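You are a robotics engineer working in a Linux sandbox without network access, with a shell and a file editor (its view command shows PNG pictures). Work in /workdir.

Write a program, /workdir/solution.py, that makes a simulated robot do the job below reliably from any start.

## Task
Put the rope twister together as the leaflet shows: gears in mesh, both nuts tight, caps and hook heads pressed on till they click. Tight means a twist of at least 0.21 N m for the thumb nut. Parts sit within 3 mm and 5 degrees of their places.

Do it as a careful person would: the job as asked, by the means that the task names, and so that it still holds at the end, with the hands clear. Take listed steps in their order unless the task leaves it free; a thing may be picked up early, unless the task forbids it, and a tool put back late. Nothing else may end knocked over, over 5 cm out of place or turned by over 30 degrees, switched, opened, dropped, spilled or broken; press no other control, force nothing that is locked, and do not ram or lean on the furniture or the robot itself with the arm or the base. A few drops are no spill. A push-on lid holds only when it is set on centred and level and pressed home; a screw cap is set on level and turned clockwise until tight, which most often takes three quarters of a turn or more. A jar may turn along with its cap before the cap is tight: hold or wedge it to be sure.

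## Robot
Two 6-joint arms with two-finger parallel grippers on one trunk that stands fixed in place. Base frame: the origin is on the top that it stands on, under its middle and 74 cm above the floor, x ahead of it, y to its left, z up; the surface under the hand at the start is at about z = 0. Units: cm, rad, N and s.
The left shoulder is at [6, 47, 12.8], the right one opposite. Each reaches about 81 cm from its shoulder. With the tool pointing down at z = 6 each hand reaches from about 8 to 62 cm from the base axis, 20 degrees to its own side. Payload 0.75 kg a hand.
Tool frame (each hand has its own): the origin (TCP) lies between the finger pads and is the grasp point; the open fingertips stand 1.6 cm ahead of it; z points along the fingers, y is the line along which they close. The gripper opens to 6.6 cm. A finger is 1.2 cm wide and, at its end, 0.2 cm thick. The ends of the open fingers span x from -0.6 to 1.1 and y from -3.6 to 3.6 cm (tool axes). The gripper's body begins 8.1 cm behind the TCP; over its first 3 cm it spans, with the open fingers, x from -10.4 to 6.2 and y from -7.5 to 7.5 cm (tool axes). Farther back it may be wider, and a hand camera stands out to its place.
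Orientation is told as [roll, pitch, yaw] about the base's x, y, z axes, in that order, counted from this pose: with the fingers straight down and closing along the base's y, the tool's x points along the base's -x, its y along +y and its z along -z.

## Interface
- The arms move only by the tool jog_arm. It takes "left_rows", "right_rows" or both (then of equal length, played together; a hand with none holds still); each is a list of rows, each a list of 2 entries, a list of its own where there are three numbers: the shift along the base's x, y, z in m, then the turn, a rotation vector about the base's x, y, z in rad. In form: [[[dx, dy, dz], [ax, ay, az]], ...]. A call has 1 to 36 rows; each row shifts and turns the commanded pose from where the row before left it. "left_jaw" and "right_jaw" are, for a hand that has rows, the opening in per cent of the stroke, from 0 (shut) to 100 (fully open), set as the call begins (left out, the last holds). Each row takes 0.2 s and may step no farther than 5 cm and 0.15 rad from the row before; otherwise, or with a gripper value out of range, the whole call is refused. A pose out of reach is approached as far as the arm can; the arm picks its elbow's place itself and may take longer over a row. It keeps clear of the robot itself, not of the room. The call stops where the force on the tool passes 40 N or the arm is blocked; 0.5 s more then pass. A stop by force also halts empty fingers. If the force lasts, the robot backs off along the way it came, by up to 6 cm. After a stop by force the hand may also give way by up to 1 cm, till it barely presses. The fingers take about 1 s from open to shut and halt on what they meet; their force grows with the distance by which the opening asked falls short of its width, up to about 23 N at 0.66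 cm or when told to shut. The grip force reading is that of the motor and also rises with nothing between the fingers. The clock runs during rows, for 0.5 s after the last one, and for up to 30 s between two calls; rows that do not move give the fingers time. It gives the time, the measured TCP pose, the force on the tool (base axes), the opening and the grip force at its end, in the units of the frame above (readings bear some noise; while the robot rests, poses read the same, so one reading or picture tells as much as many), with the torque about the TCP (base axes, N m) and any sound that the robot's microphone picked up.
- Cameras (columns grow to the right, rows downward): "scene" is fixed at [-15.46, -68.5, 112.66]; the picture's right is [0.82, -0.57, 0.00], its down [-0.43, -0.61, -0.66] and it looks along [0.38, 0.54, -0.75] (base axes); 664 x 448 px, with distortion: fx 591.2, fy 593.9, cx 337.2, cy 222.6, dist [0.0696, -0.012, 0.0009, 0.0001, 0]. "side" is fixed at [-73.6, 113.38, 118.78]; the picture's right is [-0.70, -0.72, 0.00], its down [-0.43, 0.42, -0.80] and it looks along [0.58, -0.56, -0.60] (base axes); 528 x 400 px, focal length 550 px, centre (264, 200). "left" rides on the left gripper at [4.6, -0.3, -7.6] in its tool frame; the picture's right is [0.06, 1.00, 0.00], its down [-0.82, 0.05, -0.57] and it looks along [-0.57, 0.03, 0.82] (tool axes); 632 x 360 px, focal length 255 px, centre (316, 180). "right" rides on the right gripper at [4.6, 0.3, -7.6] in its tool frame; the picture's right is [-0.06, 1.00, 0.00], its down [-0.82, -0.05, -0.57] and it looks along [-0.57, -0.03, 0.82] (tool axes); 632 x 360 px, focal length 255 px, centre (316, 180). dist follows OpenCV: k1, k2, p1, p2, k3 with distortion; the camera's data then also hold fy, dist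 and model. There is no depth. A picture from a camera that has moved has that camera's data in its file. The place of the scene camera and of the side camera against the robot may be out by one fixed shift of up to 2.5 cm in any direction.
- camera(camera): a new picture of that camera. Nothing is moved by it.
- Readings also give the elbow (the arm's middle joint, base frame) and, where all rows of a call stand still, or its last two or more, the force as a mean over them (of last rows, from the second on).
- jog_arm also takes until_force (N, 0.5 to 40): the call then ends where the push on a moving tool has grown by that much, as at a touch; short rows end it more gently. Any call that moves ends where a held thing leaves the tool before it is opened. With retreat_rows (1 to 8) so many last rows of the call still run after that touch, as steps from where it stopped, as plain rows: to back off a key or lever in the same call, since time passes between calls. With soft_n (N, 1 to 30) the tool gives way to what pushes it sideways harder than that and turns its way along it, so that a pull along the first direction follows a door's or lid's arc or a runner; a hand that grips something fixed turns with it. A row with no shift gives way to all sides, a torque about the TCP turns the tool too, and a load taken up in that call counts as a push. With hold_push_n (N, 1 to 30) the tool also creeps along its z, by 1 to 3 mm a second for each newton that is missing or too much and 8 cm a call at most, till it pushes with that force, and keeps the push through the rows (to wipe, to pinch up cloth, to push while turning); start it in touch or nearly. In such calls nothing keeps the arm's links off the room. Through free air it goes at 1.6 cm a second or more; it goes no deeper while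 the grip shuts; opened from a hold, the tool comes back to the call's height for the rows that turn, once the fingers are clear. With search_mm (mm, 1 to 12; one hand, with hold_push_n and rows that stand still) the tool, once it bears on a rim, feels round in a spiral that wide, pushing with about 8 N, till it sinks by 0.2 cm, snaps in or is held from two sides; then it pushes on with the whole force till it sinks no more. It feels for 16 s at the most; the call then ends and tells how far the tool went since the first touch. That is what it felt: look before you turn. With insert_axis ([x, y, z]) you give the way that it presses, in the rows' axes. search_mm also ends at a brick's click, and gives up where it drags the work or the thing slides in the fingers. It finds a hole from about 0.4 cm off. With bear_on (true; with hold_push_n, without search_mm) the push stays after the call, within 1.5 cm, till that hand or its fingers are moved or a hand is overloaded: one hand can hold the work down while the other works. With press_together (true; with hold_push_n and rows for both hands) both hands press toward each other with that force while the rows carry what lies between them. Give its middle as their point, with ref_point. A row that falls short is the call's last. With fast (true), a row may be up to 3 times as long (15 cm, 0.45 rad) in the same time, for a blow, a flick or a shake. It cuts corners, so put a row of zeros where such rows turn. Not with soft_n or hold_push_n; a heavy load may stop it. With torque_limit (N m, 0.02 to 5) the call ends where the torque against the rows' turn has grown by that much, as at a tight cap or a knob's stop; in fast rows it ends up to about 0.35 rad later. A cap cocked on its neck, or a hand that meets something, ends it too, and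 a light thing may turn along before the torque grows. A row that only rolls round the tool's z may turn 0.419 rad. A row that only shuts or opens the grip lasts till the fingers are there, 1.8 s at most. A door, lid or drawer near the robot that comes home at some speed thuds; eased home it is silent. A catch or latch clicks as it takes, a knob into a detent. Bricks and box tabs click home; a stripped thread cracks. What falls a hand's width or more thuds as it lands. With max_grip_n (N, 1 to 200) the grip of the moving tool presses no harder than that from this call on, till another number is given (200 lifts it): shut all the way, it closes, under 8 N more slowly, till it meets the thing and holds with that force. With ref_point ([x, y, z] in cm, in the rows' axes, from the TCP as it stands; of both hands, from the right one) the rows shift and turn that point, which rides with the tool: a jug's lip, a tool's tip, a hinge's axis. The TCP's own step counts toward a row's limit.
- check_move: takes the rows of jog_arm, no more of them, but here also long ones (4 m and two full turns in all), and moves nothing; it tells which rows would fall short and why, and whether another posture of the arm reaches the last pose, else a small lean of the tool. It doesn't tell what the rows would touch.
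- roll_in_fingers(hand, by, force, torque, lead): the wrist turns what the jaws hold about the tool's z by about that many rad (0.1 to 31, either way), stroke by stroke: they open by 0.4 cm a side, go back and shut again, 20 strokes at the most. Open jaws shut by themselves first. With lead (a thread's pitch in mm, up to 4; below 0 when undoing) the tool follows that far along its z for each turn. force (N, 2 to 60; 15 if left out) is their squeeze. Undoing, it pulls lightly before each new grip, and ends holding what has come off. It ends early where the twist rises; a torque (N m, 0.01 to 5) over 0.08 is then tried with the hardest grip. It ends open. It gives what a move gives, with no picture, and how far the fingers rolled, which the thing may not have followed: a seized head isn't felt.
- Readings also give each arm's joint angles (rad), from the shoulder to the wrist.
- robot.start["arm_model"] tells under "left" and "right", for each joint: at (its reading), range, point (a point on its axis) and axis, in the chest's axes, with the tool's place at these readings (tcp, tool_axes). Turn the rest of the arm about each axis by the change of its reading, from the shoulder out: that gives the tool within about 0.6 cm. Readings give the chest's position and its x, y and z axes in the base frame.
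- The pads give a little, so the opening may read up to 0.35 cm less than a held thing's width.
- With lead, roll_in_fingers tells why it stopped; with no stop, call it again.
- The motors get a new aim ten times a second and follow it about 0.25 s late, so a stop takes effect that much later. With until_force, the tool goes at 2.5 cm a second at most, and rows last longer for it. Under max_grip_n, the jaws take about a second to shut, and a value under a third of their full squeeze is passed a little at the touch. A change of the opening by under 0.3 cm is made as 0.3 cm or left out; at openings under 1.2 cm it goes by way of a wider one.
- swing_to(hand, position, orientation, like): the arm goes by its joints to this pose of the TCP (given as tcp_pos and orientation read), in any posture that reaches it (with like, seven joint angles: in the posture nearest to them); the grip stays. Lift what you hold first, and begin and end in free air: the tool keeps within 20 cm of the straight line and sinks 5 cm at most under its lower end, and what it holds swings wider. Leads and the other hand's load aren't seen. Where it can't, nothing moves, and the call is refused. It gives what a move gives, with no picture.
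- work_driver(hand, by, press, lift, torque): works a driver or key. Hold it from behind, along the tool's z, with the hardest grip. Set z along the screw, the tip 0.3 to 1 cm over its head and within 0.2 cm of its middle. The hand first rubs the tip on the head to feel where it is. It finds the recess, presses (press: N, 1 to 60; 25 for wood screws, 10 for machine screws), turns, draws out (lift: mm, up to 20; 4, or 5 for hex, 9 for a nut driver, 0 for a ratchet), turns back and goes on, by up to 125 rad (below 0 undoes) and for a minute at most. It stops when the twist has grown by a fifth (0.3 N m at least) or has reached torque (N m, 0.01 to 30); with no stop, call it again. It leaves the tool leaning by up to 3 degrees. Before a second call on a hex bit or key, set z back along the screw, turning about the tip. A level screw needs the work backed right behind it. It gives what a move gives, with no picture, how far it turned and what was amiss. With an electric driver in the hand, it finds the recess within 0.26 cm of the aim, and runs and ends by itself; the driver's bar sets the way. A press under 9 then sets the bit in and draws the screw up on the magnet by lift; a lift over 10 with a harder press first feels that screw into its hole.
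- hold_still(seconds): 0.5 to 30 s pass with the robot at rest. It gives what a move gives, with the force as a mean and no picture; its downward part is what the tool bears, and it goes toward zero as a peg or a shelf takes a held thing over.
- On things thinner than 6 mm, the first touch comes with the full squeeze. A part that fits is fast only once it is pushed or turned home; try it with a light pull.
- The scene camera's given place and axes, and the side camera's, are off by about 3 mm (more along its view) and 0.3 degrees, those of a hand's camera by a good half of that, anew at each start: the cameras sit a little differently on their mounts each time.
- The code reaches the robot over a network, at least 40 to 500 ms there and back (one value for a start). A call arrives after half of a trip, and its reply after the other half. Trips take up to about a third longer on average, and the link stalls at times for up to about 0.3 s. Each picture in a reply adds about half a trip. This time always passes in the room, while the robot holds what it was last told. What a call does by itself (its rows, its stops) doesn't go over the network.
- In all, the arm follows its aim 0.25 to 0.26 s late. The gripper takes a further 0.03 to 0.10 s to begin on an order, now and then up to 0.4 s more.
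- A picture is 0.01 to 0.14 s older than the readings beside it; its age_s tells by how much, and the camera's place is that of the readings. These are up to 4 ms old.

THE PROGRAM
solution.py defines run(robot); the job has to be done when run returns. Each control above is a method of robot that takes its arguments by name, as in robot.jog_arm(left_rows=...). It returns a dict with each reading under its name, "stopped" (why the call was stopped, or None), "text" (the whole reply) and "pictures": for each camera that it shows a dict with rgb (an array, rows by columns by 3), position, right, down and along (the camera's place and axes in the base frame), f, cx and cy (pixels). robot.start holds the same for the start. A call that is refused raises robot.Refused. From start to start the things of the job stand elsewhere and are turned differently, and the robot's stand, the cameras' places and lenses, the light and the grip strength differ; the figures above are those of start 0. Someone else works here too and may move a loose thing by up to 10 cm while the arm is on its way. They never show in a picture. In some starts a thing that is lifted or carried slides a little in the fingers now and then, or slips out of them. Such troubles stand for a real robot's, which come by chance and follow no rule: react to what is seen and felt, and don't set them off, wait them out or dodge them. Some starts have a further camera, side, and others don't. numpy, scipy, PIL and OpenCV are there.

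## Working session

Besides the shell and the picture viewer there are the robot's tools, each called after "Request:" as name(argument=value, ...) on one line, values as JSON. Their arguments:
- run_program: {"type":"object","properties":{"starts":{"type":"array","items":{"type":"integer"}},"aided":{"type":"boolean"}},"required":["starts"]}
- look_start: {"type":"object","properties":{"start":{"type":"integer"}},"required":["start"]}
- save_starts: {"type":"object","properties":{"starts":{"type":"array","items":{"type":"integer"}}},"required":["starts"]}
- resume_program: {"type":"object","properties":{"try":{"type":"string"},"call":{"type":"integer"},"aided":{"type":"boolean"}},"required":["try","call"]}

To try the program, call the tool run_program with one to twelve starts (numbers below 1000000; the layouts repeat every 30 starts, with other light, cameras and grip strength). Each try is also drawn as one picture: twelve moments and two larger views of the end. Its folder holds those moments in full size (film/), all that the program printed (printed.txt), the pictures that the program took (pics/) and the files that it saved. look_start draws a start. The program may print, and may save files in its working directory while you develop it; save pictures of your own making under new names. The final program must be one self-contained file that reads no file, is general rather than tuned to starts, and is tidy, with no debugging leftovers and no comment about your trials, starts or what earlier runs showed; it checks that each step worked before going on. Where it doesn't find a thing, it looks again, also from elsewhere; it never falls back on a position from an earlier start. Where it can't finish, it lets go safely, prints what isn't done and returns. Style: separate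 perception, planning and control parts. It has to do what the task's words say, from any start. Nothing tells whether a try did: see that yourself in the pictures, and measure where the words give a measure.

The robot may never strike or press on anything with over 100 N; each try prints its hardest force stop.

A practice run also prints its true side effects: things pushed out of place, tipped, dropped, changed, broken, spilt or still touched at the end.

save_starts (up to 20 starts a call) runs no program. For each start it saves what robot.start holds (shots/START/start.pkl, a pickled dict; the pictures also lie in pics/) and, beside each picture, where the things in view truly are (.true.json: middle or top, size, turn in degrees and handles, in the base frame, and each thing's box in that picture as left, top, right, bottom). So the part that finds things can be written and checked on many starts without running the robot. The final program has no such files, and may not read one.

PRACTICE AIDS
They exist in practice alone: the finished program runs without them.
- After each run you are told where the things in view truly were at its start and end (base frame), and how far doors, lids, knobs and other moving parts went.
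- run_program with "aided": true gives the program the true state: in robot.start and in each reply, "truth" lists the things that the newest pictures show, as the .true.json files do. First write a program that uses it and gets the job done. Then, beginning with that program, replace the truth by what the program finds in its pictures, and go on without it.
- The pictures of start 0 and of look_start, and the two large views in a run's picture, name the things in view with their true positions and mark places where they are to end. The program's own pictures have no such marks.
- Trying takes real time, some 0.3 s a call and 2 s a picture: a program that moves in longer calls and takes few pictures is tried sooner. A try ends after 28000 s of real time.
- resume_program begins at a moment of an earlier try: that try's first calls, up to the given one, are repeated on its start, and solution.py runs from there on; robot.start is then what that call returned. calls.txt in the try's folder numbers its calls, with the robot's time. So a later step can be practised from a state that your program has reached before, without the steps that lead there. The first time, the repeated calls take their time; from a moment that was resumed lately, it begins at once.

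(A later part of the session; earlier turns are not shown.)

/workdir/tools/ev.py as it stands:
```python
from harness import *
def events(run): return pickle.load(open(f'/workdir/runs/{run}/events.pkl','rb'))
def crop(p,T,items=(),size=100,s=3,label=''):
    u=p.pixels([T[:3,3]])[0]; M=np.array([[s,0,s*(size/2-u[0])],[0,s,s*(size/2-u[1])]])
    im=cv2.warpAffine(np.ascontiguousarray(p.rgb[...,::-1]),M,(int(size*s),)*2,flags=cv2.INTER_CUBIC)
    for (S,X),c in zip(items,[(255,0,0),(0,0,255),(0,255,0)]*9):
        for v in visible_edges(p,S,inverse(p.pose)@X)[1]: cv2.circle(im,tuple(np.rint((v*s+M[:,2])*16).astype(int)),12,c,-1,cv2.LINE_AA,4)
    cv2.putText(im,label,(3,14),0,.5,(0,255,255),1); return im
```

```bash
cd /workdir; cat tools/tracing.py tools/harness.py tools/scenes.py tools/astray.py tools/drops.py tools/st.sh tools/sub.py
```

```text
from harness import *
import functools
TN={'spacer':'plate spacer'}
def fmt(T): return '[%.2f %.2f %.2f] yaw %.0f tilt %.1f'%(*T[:3,3],np.degrees(yaw_of(T)),np.degrees(tilt_of(T)))
def mm(e): return '(%s|%s)'%(' '.join('%.1f'%(10*v) for v in e[:3]),' '.join('%.0f'%(1e3*v) for v in e[3:]))
def instrument(R):
    def truth(kind,T):
        c=[t for t in (R.truth or []) if t['name']==TN.get(kind.name,kind.name)]
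        if not c: return ''
        t=min(c,key=lambda t:norm(np.array(t['centre'][:2])-T[:2,3])); return 'TRUE %s yaw %s tilt %s'%(t['centre'],t.get('yaw'),t.get('tilt'))
    def wrap_(owner,name,after=None,before=None):
        f=owner[name] if isinstance(owner,dict) else getattr(owner,name)
        @functools.wraps(f)
        def g(*a,**k):
            b=before(*a,**k) if before else None
            r=f(*a,**k)
            if after: after(r,b,*a,**k)
            return r
        if isinstance(owner,dict): owner[name]=g
        else: setattr(owner,name,g)
    G=vars(core); S=R.say; R.events=[]; R.sup=R.sup2=R.peek=0
    def ev(tag,**k): R.events.append(dict(tag=tag,n=R.n,truth=R.truth,**k))
    def tinit(s,*a): Exception.__init__(s,*a); S('!! TROUBLE',*a)
    Trouble.__init__=tinit
    wrap_(G,'search_standing',after=lambda r,b,*a,**k:setattr(R,'sup',r[0].support if r else 0))
    wrap_(G,'find_again',before=lambda t,*a:t.pose,after=lambda r,b,t,p,*a:(S('  again',r,'%.2f'%R.sup,fmt(t.pose),mm(difference(t.pose,b)),truth(t.kind,t.pose)),ev('again',kind=t.kind.name,pose=t.pose,ok=r)))
    wrap_(G,'pinched',after=lambda r,b,t,tool,p:(S('  pinched',mm(difference(r,t.pose))),ev('pinched',kind=t.kind.name,pose=r,before=t.pose,tool=tool)))
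    wrap_(Load,'__init__',after=lambda r,b,s,*a:S('  load %.0f'%s.amount,s.pose[:3,3].round(2),'bias',mm(difference(s.look,s.pose))))
    wrap_(Load,'fit',after=lambda r,b,s,*a:setattr(R,'sup',r[0]))
    wrap_(Load,'follow',before=lambda s,p:s.pose,after=lambda r,b,s,p:(S('  follow',r,'%.2f'%(R.sup/s.amount),mm(difference(s.pose,b)),fmt(p.pose@inverse(s.mount)@s.pose),truth(s.kind,p.pose@inverse(s.mount)@s.pose)),ev('follow',kind=s.kind.name,pose=p.pose@inverse(s.mount)@s.pose,ok=r)))
    wrap_(Bench,'sight_base',before=lambda s,c,p,*a:p.pose,after=lambda r,b,s,c,p,*a:r and S('  sight',p.hand[0],mm(difference(p.pose,b))))
    wrap_(Bench,'take_stock',after=lambda r,b,s,*a:S('STOCK missing',{k.name:n for k,n in s.missing().items() if n},'leaflet',s.leaflet is not None and s.leaflet[:2,3],' '.join('%s%s'%(t.kind.name[:2],t.xy.round().astype(int)) for t in s.loose)))
    wrap_(Handler,'pick',before=lambda s,g:S('PICK',g.thing.kind.name,g.arm.hand,fmt(g.thing.pose),'lean %.2f cost %.1f'%(tilt_of(-g.hold),g.cost),'' if g.spot is None else 'spot '+fmt(g.spot)))
    wrap_(Handler,'set_down',before=lambda s,a,spot:S('SETDOWN',fmt(spot)))
    wrap_(Assembler,'line_up',after=lambda r,b,s,seat,t,f:S('  lined',f,mm(difference(s.fitter.held,raised(r,seat.entry-seat.home+.5)))) or setattr(R,'target',r))
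    wrap_(Assembler,'lower',after=lambda r,b,s,seat:S('LOWER',seat.kind.name,r,'h %.2f'%(s.height()-seat.rest),mm(difference(s.fitter.held,R.target))))
    wrap_(Assembler,'press',after=lambda r,b,s:S('PRESS',r,s.fitter.reply['left_force']))
    wrap_(G,'loop_yaw',after=lambda r,b,p,h:S('  wire %.0f'%np.degrees(r),truth(HOOK,h)))
    def rolled(r,b,s,*a,**k):
        S('  roll J6 %.2f twist %.2f op %.2f'%(s.joints[5],s.twist,s.opening),'lag %.0f'%(1e3*(s.command[5]-s.joints[5])))
        if getattr(R,'peek',0) and (r or abs(a[1])<.1): R.camera(camera='scene'); S('    ',truth(NUT,s.tool))
    wrap_(Arm,'roll',after=rolled)
    wrap_(Assembler,'tighten',after=lambda r,b,s:S('TIGHTEN',r))
    wrap_(G,'fit_pose',after=lambda r,b,*a,**k:setattr(R,'sup2',max(getattr(R,'sup2',0),r[0].support)))
    wrap_(G,'fit_pose',after=lambda r,b,k,pics,*a,**kw:len(pics)>1 and S('  down',k.name,'%.2f'%r[0].support))
    wrap_(G,'find_on_pin',before=lambda *a:setattr(R,'sup2',0))
    wrap_(Arm,'run_in',after=lambda r,b,s,g:S('   miss',mm(difference(s.tool,g)),'%.2f'%s.calibration.stretch(g)))
    wrap_(Arm,'descend',after=lambda r,b,s,g:S('   descended',mm(difference(s.tool,g)),'%.2f'%s.calibration.stretch(g)))
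    wrap_(Assembler,'inspect',after=lambda r,b,s,seat:(S('INSPECT',seat.kind.name,'none' if r[0] is None else 'h %.2f tilt %.1f'%(r[0][2,3]-BASE_TOP-seat.home,np.degrees(tilt_of(r[0]))),'%.2f'%R.sup2,truth(seat.kind,seat_pose(seat,s.bench))),ev('inspect',kind=seat.kind.name,pose=r[0],base=s.bench.base,seat=SEATS.index(seat))))
    wrap_(Assembler,'fill',after=lambda r,b,s,seat:checkpoint(s,R,'filled %d %s'%(len(s.bench.fitted),seat.kind.name)))
    wrap_(Assembler,'prepare',after=lambda r,b,s:checkpoint(s,R,'prepared'))
def traced(resume=None,peek=0,upto=None):
    def go(robot):
        def main(R):
            instrument(R); R.peek=peek
            if upto: core.SEATS=SEATS[:upto]
            if resume:
                a=undump('/workdir/runs/%s/ck/%d.pkl'%resume,R)
                Assembler.__init__=lambda s,robot:s.__dict__.update(a.__dict__)
                Assembler.assemble=lambda s:[s.fill(seat) for seat in core.SEATS[len(s.bench.fitted):]]
            try: core.run(R)
            finally: pickle.dump(R.events,open('events.pkl','wb'))
        guarded(main,robot,resume[1] if resume else 0)
    return go
import core, pickle, io, os, time, traceback, re, glob, json
from core import *
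class Logged:
    def __init__(s,robot,first=0):
        s.r=robot; s.start=robot.start; s.Refused=robot.Refused; s.n=first; s.f=open('log.txt','w',buffering=1); s.truth=robot.start.get('truth'); s.t0=time.time(); s.pics=[]; s.moves=[]
    def say(s,*a): print(*a,file=s.f)
    def __getattr__(s,name):
        fn=getattr(s.r,name)
        def call(**kw):
            s.n+=1
            try: a=fn(**kw)
            except s.Refused as e: s.say('#',s.n,name,'REFUSED',e); raise
            if a.get('truth'): s.truth=a['truth']
            s.last=a
            if name=='camera': return a
            s.moves.append((s.n,name,kw,{k:v for k,v in a.items() if k not in('pictures','text')}))
            h=kw.get('hand') or ('left' if 'left_rows' in kw else 'right' if 'right_rows' in kw else 'left')
            o={k:(round(v,2) if isinstance(v,float) else v) for k,v in kw.items() if not k.endswith('rows') and k!='hand'}
            extra=' | '.join(l for l in a['text'].split('\n') if l.strip() and not re.match(r'(left_|right_|t:|chest)',l) and 'joints allow' not in l)
            if name=='check_move': s.say('#',s.n,'check',extra[:300]); return a
            rows=kw.get(h+'_rows',[])
            s.say('#',s.n,'t%.0f'%a['t'],name[:4],h[0],len(rows),np.round(100*np.sum([r[0] for r in rows],0),2) if rows else '',o or '','->',a[h+'_tcp_pos'],'F',a[h+'_force'],'op',a[h+'_opening'],a['stopped'] or '',extra[:400])
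            return a
        return call
NAMED={k.name:k for k in KINDS}
def dump(obj,path,R):
    class P(pickle.Pickler):
        def persistent_id(s,o):
            if o is R: return 'robot'
            if isinstance(o,Kind): return o.name
    P(open(path,'wb')).dump(obj)
def undump(path,R=None):
    class U(pickle.Unpickler):
        def persistent_load(s,p): return R if p=='robot' else NAMED[p]
    return U(open(path,'rb')).load()
def checkpoint(obj,R,tag=''):
    os.makedirs('ck',exist_ok=True); dump(obj,'ck/%d.pkl'%R.n,R); R.say('== checkpoint',R.n,tag,'real %.0f cpu %.0f'%(time.time()-R.t0,time.process_time()))
def record_pictures(R):
    look=Arm.look; loc=Calibration.locate
    def look2(s):
        p=look(s); p.n=R.n; p.hand=s.hand; R.pics.append(dict(n=R.n,hand=s.hand,opening=p.opening,joints=p.joints,pose=p.pose,lens=p.lens,mount=s.calibration.mount())); p.rec=R.pics[-1]; return p
    def loc2(s,p):
        loc(s,p)
        if hasattr(p,'rec'): p.rec.update(pose=p.pose,lens=p.lens,mount=s.mount())
    Arm.look=look2; Calibration.locate=loc2
def guarded(fn,robot,first=0):
    cv2.setNumThreads(1)
    R=Logged(robot,first); record_pictures(R)
    try: fn(R)
    except Exception: R.say(traceback.format_exc()); print(traceback.format_exc()[-300:])
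    finally: pickle.dump(R.pics,open('pics.pkl','wb')); pickle.dump(R.moves,open('moves.pkl','wb')); R.say('real %.0f cpu %.0f'%(time.time()-R.t0,time.process_time()))
def recorded(run):
    out={}
    L=pickle.load(open(f'/workdir/runs/{run}/pics.pkl','rb'))
    F=sorted([f for f in glob.glob(f'/workdir/runs/{run}/pics/*.png') if 'left' in f or 'right' in f],key=lambda f:int(f.split('/')[-1].split('_')[0]))
    for r,f in zip(L,F[len(F)-len(L):]): r['file']=f; out[r['n']]=r
    return out
def picture(run,r):
    if isinstance(r,int): r=recorded(run)[r]
    f=r['file']
    p=Picture(dict(rgb=cv2.imread(f)[...,::-1].copy(),f=255.,cx=316,cy=180,right=[1,0,0],down=[0,1,0],along=[0,0,1],position=[0,0,0]),r['opening'])
    p.pose,p.lens,p.joints,p.n,p.hand,p.mount=r['pose'],r['lens'],r['joints'],r['n'],r['hand'],r['mount']; p.cover_fingers(r['mount']); return p
def dots(im,p,S,T,col=(255,0,0),blockers=(),s=1):
    for u in visible_edges(p,S,inverse(p.pose)@T,blockers)[1]: cv2.circle(im,tuple(np.rint(((u+.5)*s-.5)*16).astype(int)),10,col,-1,cv2.LINE_AA,4)
def snap(p,items,name,s=2):
    im=cv2.resize(np.ascontiguousarray(p.rgb[...,::-1]),None,fx=s,fy=s,interpolation=cv2.INTER_CUBIC)
    for (S,T),c in zip(items,[(255,0,0),(0,0,255),(0,255,0),(255,0,255)]*9): dots(im,p,S,T,c,s=s)
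    cv2.imwrite(name,im)
import sys; sys.path.insert(0,'/workdir/tools')
from ev import *
TN={'spacer':'plate spacer'}
def scenes(pattern='033_*'):
    out=[]
    for f in sorted(glob.glob('/workdir/runs/%s/scenes.pkl'%pattern)):
        run=f.split('/')[-2]
        for s in pickle.load(open(f,'rb')): s['run']=run; out.append(s)
    return out
def opened(s):
    rec=recorded(s['run']); a=undump('/workdir/runs/%s/ck/%d.pkl'%(s['run'],s['ck']))
    return a,[picture(s['run'],rec[n]) for n in s['ns']]
def true_of(s,bench):
    c=[t for t in s['truth'] if t['name']==TN.get(s['kind'],s['kind'])]
    c=[t for t in c if not any(norm(np.array(t['centre'][:2])-o.xy)<1.3 and o.kind.name==s['kind'] for o in bench.fitted+bench.loose)]
    return min(c,key=lambda t:norm(np.array(t['centre'][:2])-s['point'][:2])) if c else None
if __name__=='__main__':
    ims=[]
    for i,s in enumerate(scenes()):
        a,pics=opened(s); t=true_of(s,a.bench); print(i,s['run'],s['ck'],s['tag'],s['kind'],len(pics),t and (t['centre'],t.get('tilt'),t.get('yaw')))
        if t:
            for k in (0,-1): ims.append(crop(pics[k],upright(*t['centre']),size=120 if 'gear' in s['kind'] or 'horse' in s['kind'] else 70,s=1.5 if 'gear' in s['kind'] or 'horse' in s['kind'] else 180/70,label='%d %s'%(i,t.get('tilt')))[:180,:180])
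    ims=[cv2.resize(m,(180,180)) for m in ims]
    while len(ims)%8: ims.append(ims[0]*0)
    cv2.imwrite('/tmp/v.png',np.vstack([np.hstack(ims[i:i+8]) for i in range(0,len(ims),8)]))
from scenes import *
import multiprocessing as mp
def one(i):
    cv2.setNumThreads(1)
    s=S[i]; a,pics=opened(s); b=a.bench; t=true_of(s,b); kind=NAMED[s['kind']]; t0=time.time()
    Q=StraySearch(pics,b)
    if s['tag']=='base': spots=apply(b.base,grid([-6,0,6,11],[-5.5,0,5.5],[0]))[:,:2]; heights=np.arange(1.3,7,.5)
    else: spots=[s['point'][:2]]; heights=np.array([0.])
    r=Q.find(kind,spots,heights)
    out='%d %s %s true %s %s (%.0fs):'%(i,s['tag'],kind.name,t['centre'],t.get('tilt'),time.time()-t0)
    for sc,su,T in Q.debug: out+=' | %.1f %.2f %s %.0f'%(sc,su,apply(T,kind.shape.middle).round(1),np.degrees(tilt_of(T)))
    if r and NEG:
        b.loose.append(r); Q=StraySearch(pics,b); Q.find(kind,spots,heights); sc,su,T=Q.debug[0]; out+=' || none: %.1f %.2f %s'%(sc,su,apply(T,kind.shape.middle).round(1))
    return out,r and r.pose
S=scenes(); NEG=1
if __name__=='__main__':
    ids=[int(x) for x in sys.argv[1:]] or range(len(S)); R={}
    for i,(o,r) in zip(ids,mp.Pool(2).imap(one,ids)): print(o,flush=True); R[i]=r
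    if not sys.argv[1:]: pickle.dump(R,open('/tmp/astray.pkl','wb'))
from tracing import *
def run(robot):
    start=int(os.getcwd().split('start')[-1]); rng=np.random.default_rng(start)
    k=[0,2,4,5,7,7,8,9,10,12,14,3][start%12]
    def main(R):
        instrument(R); a=Assembler(R); S=R.say; scenes=[]
        def shoot(arm,point,kind,tag):
            ns=[]
            for tool in close_poses(arm,point,Room(a.bench)):
                a.move(arm,tool,6.6); ns.append(a.look(arm).n)
            checkpoint(a,R,tag); scenes.append(dict(kind=kind.name,ns=ns,point=point,truth=R.truth,ck=R.n,tag=tag)); pickle.dump(scenes,open('scenes.pkl','wb'))
        def true(kind,xy):
            R.camera(camera='scene'); c=[t for t in R.truth if t['name']==TN.get(kind.name,kind.name)]
            return min(c,key=lambda t:norm(np.array(t['centre'][:2])-xy)) if c else None
        a.prepare()
        for seat in SEATS[:k]: a.fill(seat)
        seat=SEATS[k]; arm=a.fitter; a.fetch(seat,[]); target=a.aim(seat)
        off=polar(rng.uniform(.3,2.5),rng.uniform(0,7)); goal=upright(*off,seat.entry-seat.home+rng.uniform(1,3))@target@inverse(arm.load.pose)
        a.move(arm,raised(goal,2)); arm.run_in(goal); arm.grip(arm.opening+.5); arm.load=None; arm.rise(7)
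        t=true(seat.kind,target[:2,3]); S('DROP base',seat.kind.name,off,t and (t['centre'],t.get('tilt')))
        shoot(arm,apply(a.bench.base,[2,0,1.5]),seat.kind,'base')
        if t and t['centre'][2]<3.3 and not TableMap.inside(a.bench.base,BASE_OUTLINE[0],BASE_OUTLINE[2])[TableMap.cells(np.array(t['centre'][:2]))]: shoot(arm,np.r_[t['centre'][:2],1.],seat.kind,'table')
        things=list(a.bench.loose); rng.shuffle(things); done=0
        for thing in things:
            room=Room(a.bench,thing); opts=[g for h in (a.fitter,a.helper) for g in grasps(thing,h,room,(0.,))[:1] if g.cost<1]
            if not opts or done>=5: continue
            g=opts[0]; arm=g.arm
            try:
                if not a.pick(g): continue
                arm.rise(rng.uniform(1,4)); d=polar(12,bearing(thing.xy,(24,24) if arm is a.fitter else (24,-24))+rng.normal(0,.5))
                tipped=done>=3
                if tipped: arm.travel([arm.tool@nudge(np.r_[0,0,0,0,rng.choice([-.6,.6]),0])])
                path=arm.paced([arm.solve(pulled_in(arm,upright(*d)@arm.tool))],4.0)
                arm.play(path,arm.opening+.5); arm.load=None; arm.rise(5)
            except Trouble: a.free_hand(); continue
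            done+=1; t=true(thing.kind,thing.xy); S('DROP','tipped' if tipped else 'table',thing.kind.name,thing.xy.round(1),t and (t['centre'],t.get('tilt')))
            if t and (t.get('tilt') or 0)>10: shoot(arm,np.r_[t['centre'][:2],1.],thing.kind,'table')
        a.outdated=True; checkpoint(a,R,'end')
    guarded(main,robot)
#!/bin/bash
# status of a batch: st.sh NNN
cd /workdir/runs; for d in $1_*; do echo "$d: $(grep -c '^#' $d/log.txt) calls; $(grep '== checkpoint' $d/log.txt | tail -1 | cut -d' ' -f3-) ; troubles $(grep -c '!!' $d/log.txt) lowerfail $(grep -c 'LOWER.*False' $d/log.txt) stocks $(grep -c STOCK $d/log.txt) $(grep -c Traceback $d/log.txt | sed 's/^0$//')"; done
def sub(f,a,b):
    f='/workdir/src/'+f+'.py'; s=open(f).read(); assert s.count(a)==1,(f,a,s.count(a)); open(f,'w').write(s.replace(a,b))
```

```bash
cd /workdir; python3 tools/scenes.py; ls /tmp/astray.pkl; grep -h DROP runs/033_*/log.txt | awk '{print $2,$3,$NF}' | sort | uniq -c | sort -k2 | head -70
```

```text
0 033_start36 107 base centre gear 5 ([32.5, 16.7, 5.8], 52, 148.0)
1 033_start36 222 table spacer 5 ([26.8, 29.9, 0.7], 180, 150.0)
2 033_start37 261 base small gear 5 ([34.2, 18.0, 5.0], 0, -36.0)
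3 033_start38 269 base crank gear 5 ([34.6, 11.7, 7.7], 35, -76.0)
4 033_start38 294 table thumb nut 5 ([16.2, 10.0, 0.9], 180, 106.0)
5 033_start38 366 table hook head 5 ([28.4, 30.5, 1.0], 90, -143.0)
6 033_start39 344 base spacer 5 ([37.9, 16.4, 3.3], 31, -24.0)
7 033_start39 371 table hook head 5 ([49.1, -7.5, 1.0], 90, -25.0)
8 033_start39 445 table hook head 5 ([35.4, 36.9, 1.0], 90, -115.0)
9 033_start40 313 base horseshoe plate 5 ([29.9, 18.4, 6.2], 9, -93.0)
10 033_start40 371 table hook head 5 ([32.3, -18.2, 1.0], 90, 60.0)
11 033_start40 412 table axle cap 4 ([43.8, -0.9, 0.9], 90, -141.0)
12 033_start41 360 base horseshoe plate 5 ([36.4, 14.1, 5.4], 21, -91.0)
13 033_start41 453 table hook head 5 ([17.8, 12.5, 1.0], 90, 19.0)
14 033_start42 370 base thumb nut 5 ([36.4, 16.7, 4.4], 57, 150.0)
15 033_start42 463 table hook head 3 ([12.0, 24.1, 1.0], 90, -144.0)
16 033_start43 554 base thumb nut 5 ([32.1, 18.1, 5.0], 0, -103.0)
17 033_start43 573 table hook head 2 ([9.5, 32.5, 1.0], 90, -84.0)
18 033_start43 597 table hook head 4 ([26.7, 31.6, 1.0], 90, 89.0)
19 033_start43 652 table axle cap 3 ([15.7, -3.1, 0.8], 180, -84.0)
20 033_start44 710 base axle cap 5 ([36.0, 21.8, 3.9], 90, 65.0)
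21 033_start44 767 table hook head 5 ([43.4, -3.5, 1.0], 90, 94.0)
22 033_start46 835 base hook head 5 ([34.4, 16.4, 4.0], 92, -112.0)
23 033_start47 226 base small gear 5 ([31.2, 10.0, 4.3], 23, 5.0)
24 033_start47 283 table axle cap 4 ([10.7, -20.5, 0.8], 180, 74.0)
25 033_start47 303 table spacer 2 ([17.9, 39.4, 0.7], 180, 169.0)
26 033_start47 325 table spacer 3 ([21.3, 27.4, 0.7], 180, -33.0)
/tmp/astray.pkl
      1 base axle 90)
      1 base centre 52)
      1 base crank 35)
      1 base hook 92)
      1 base horseshoe 21)
      1 base horseshoe 9)
      1 base small 0)
      1 base small 23)
      1 base spacer 31)
      1 base thumb 0)
      1 base thumb 57)
      2 table axle 0)
      1 table axle 180)
      1 table crank 0)
     10 table hook 0)
      5 table hook 90)
      1 table small 0)
      4 table spacer 0)
      5 table thumb 0)
      1 table thumb 180)
      2 tipped axle 0)
      1 tipped axle 180)
      1 tipped axle 90)
      2 tipped crank 0)
      4 tipped hook 90)
      2 tipped horseshoe 0)
      3 tipped spacer 180)
      1 tipped thumb 0)
```

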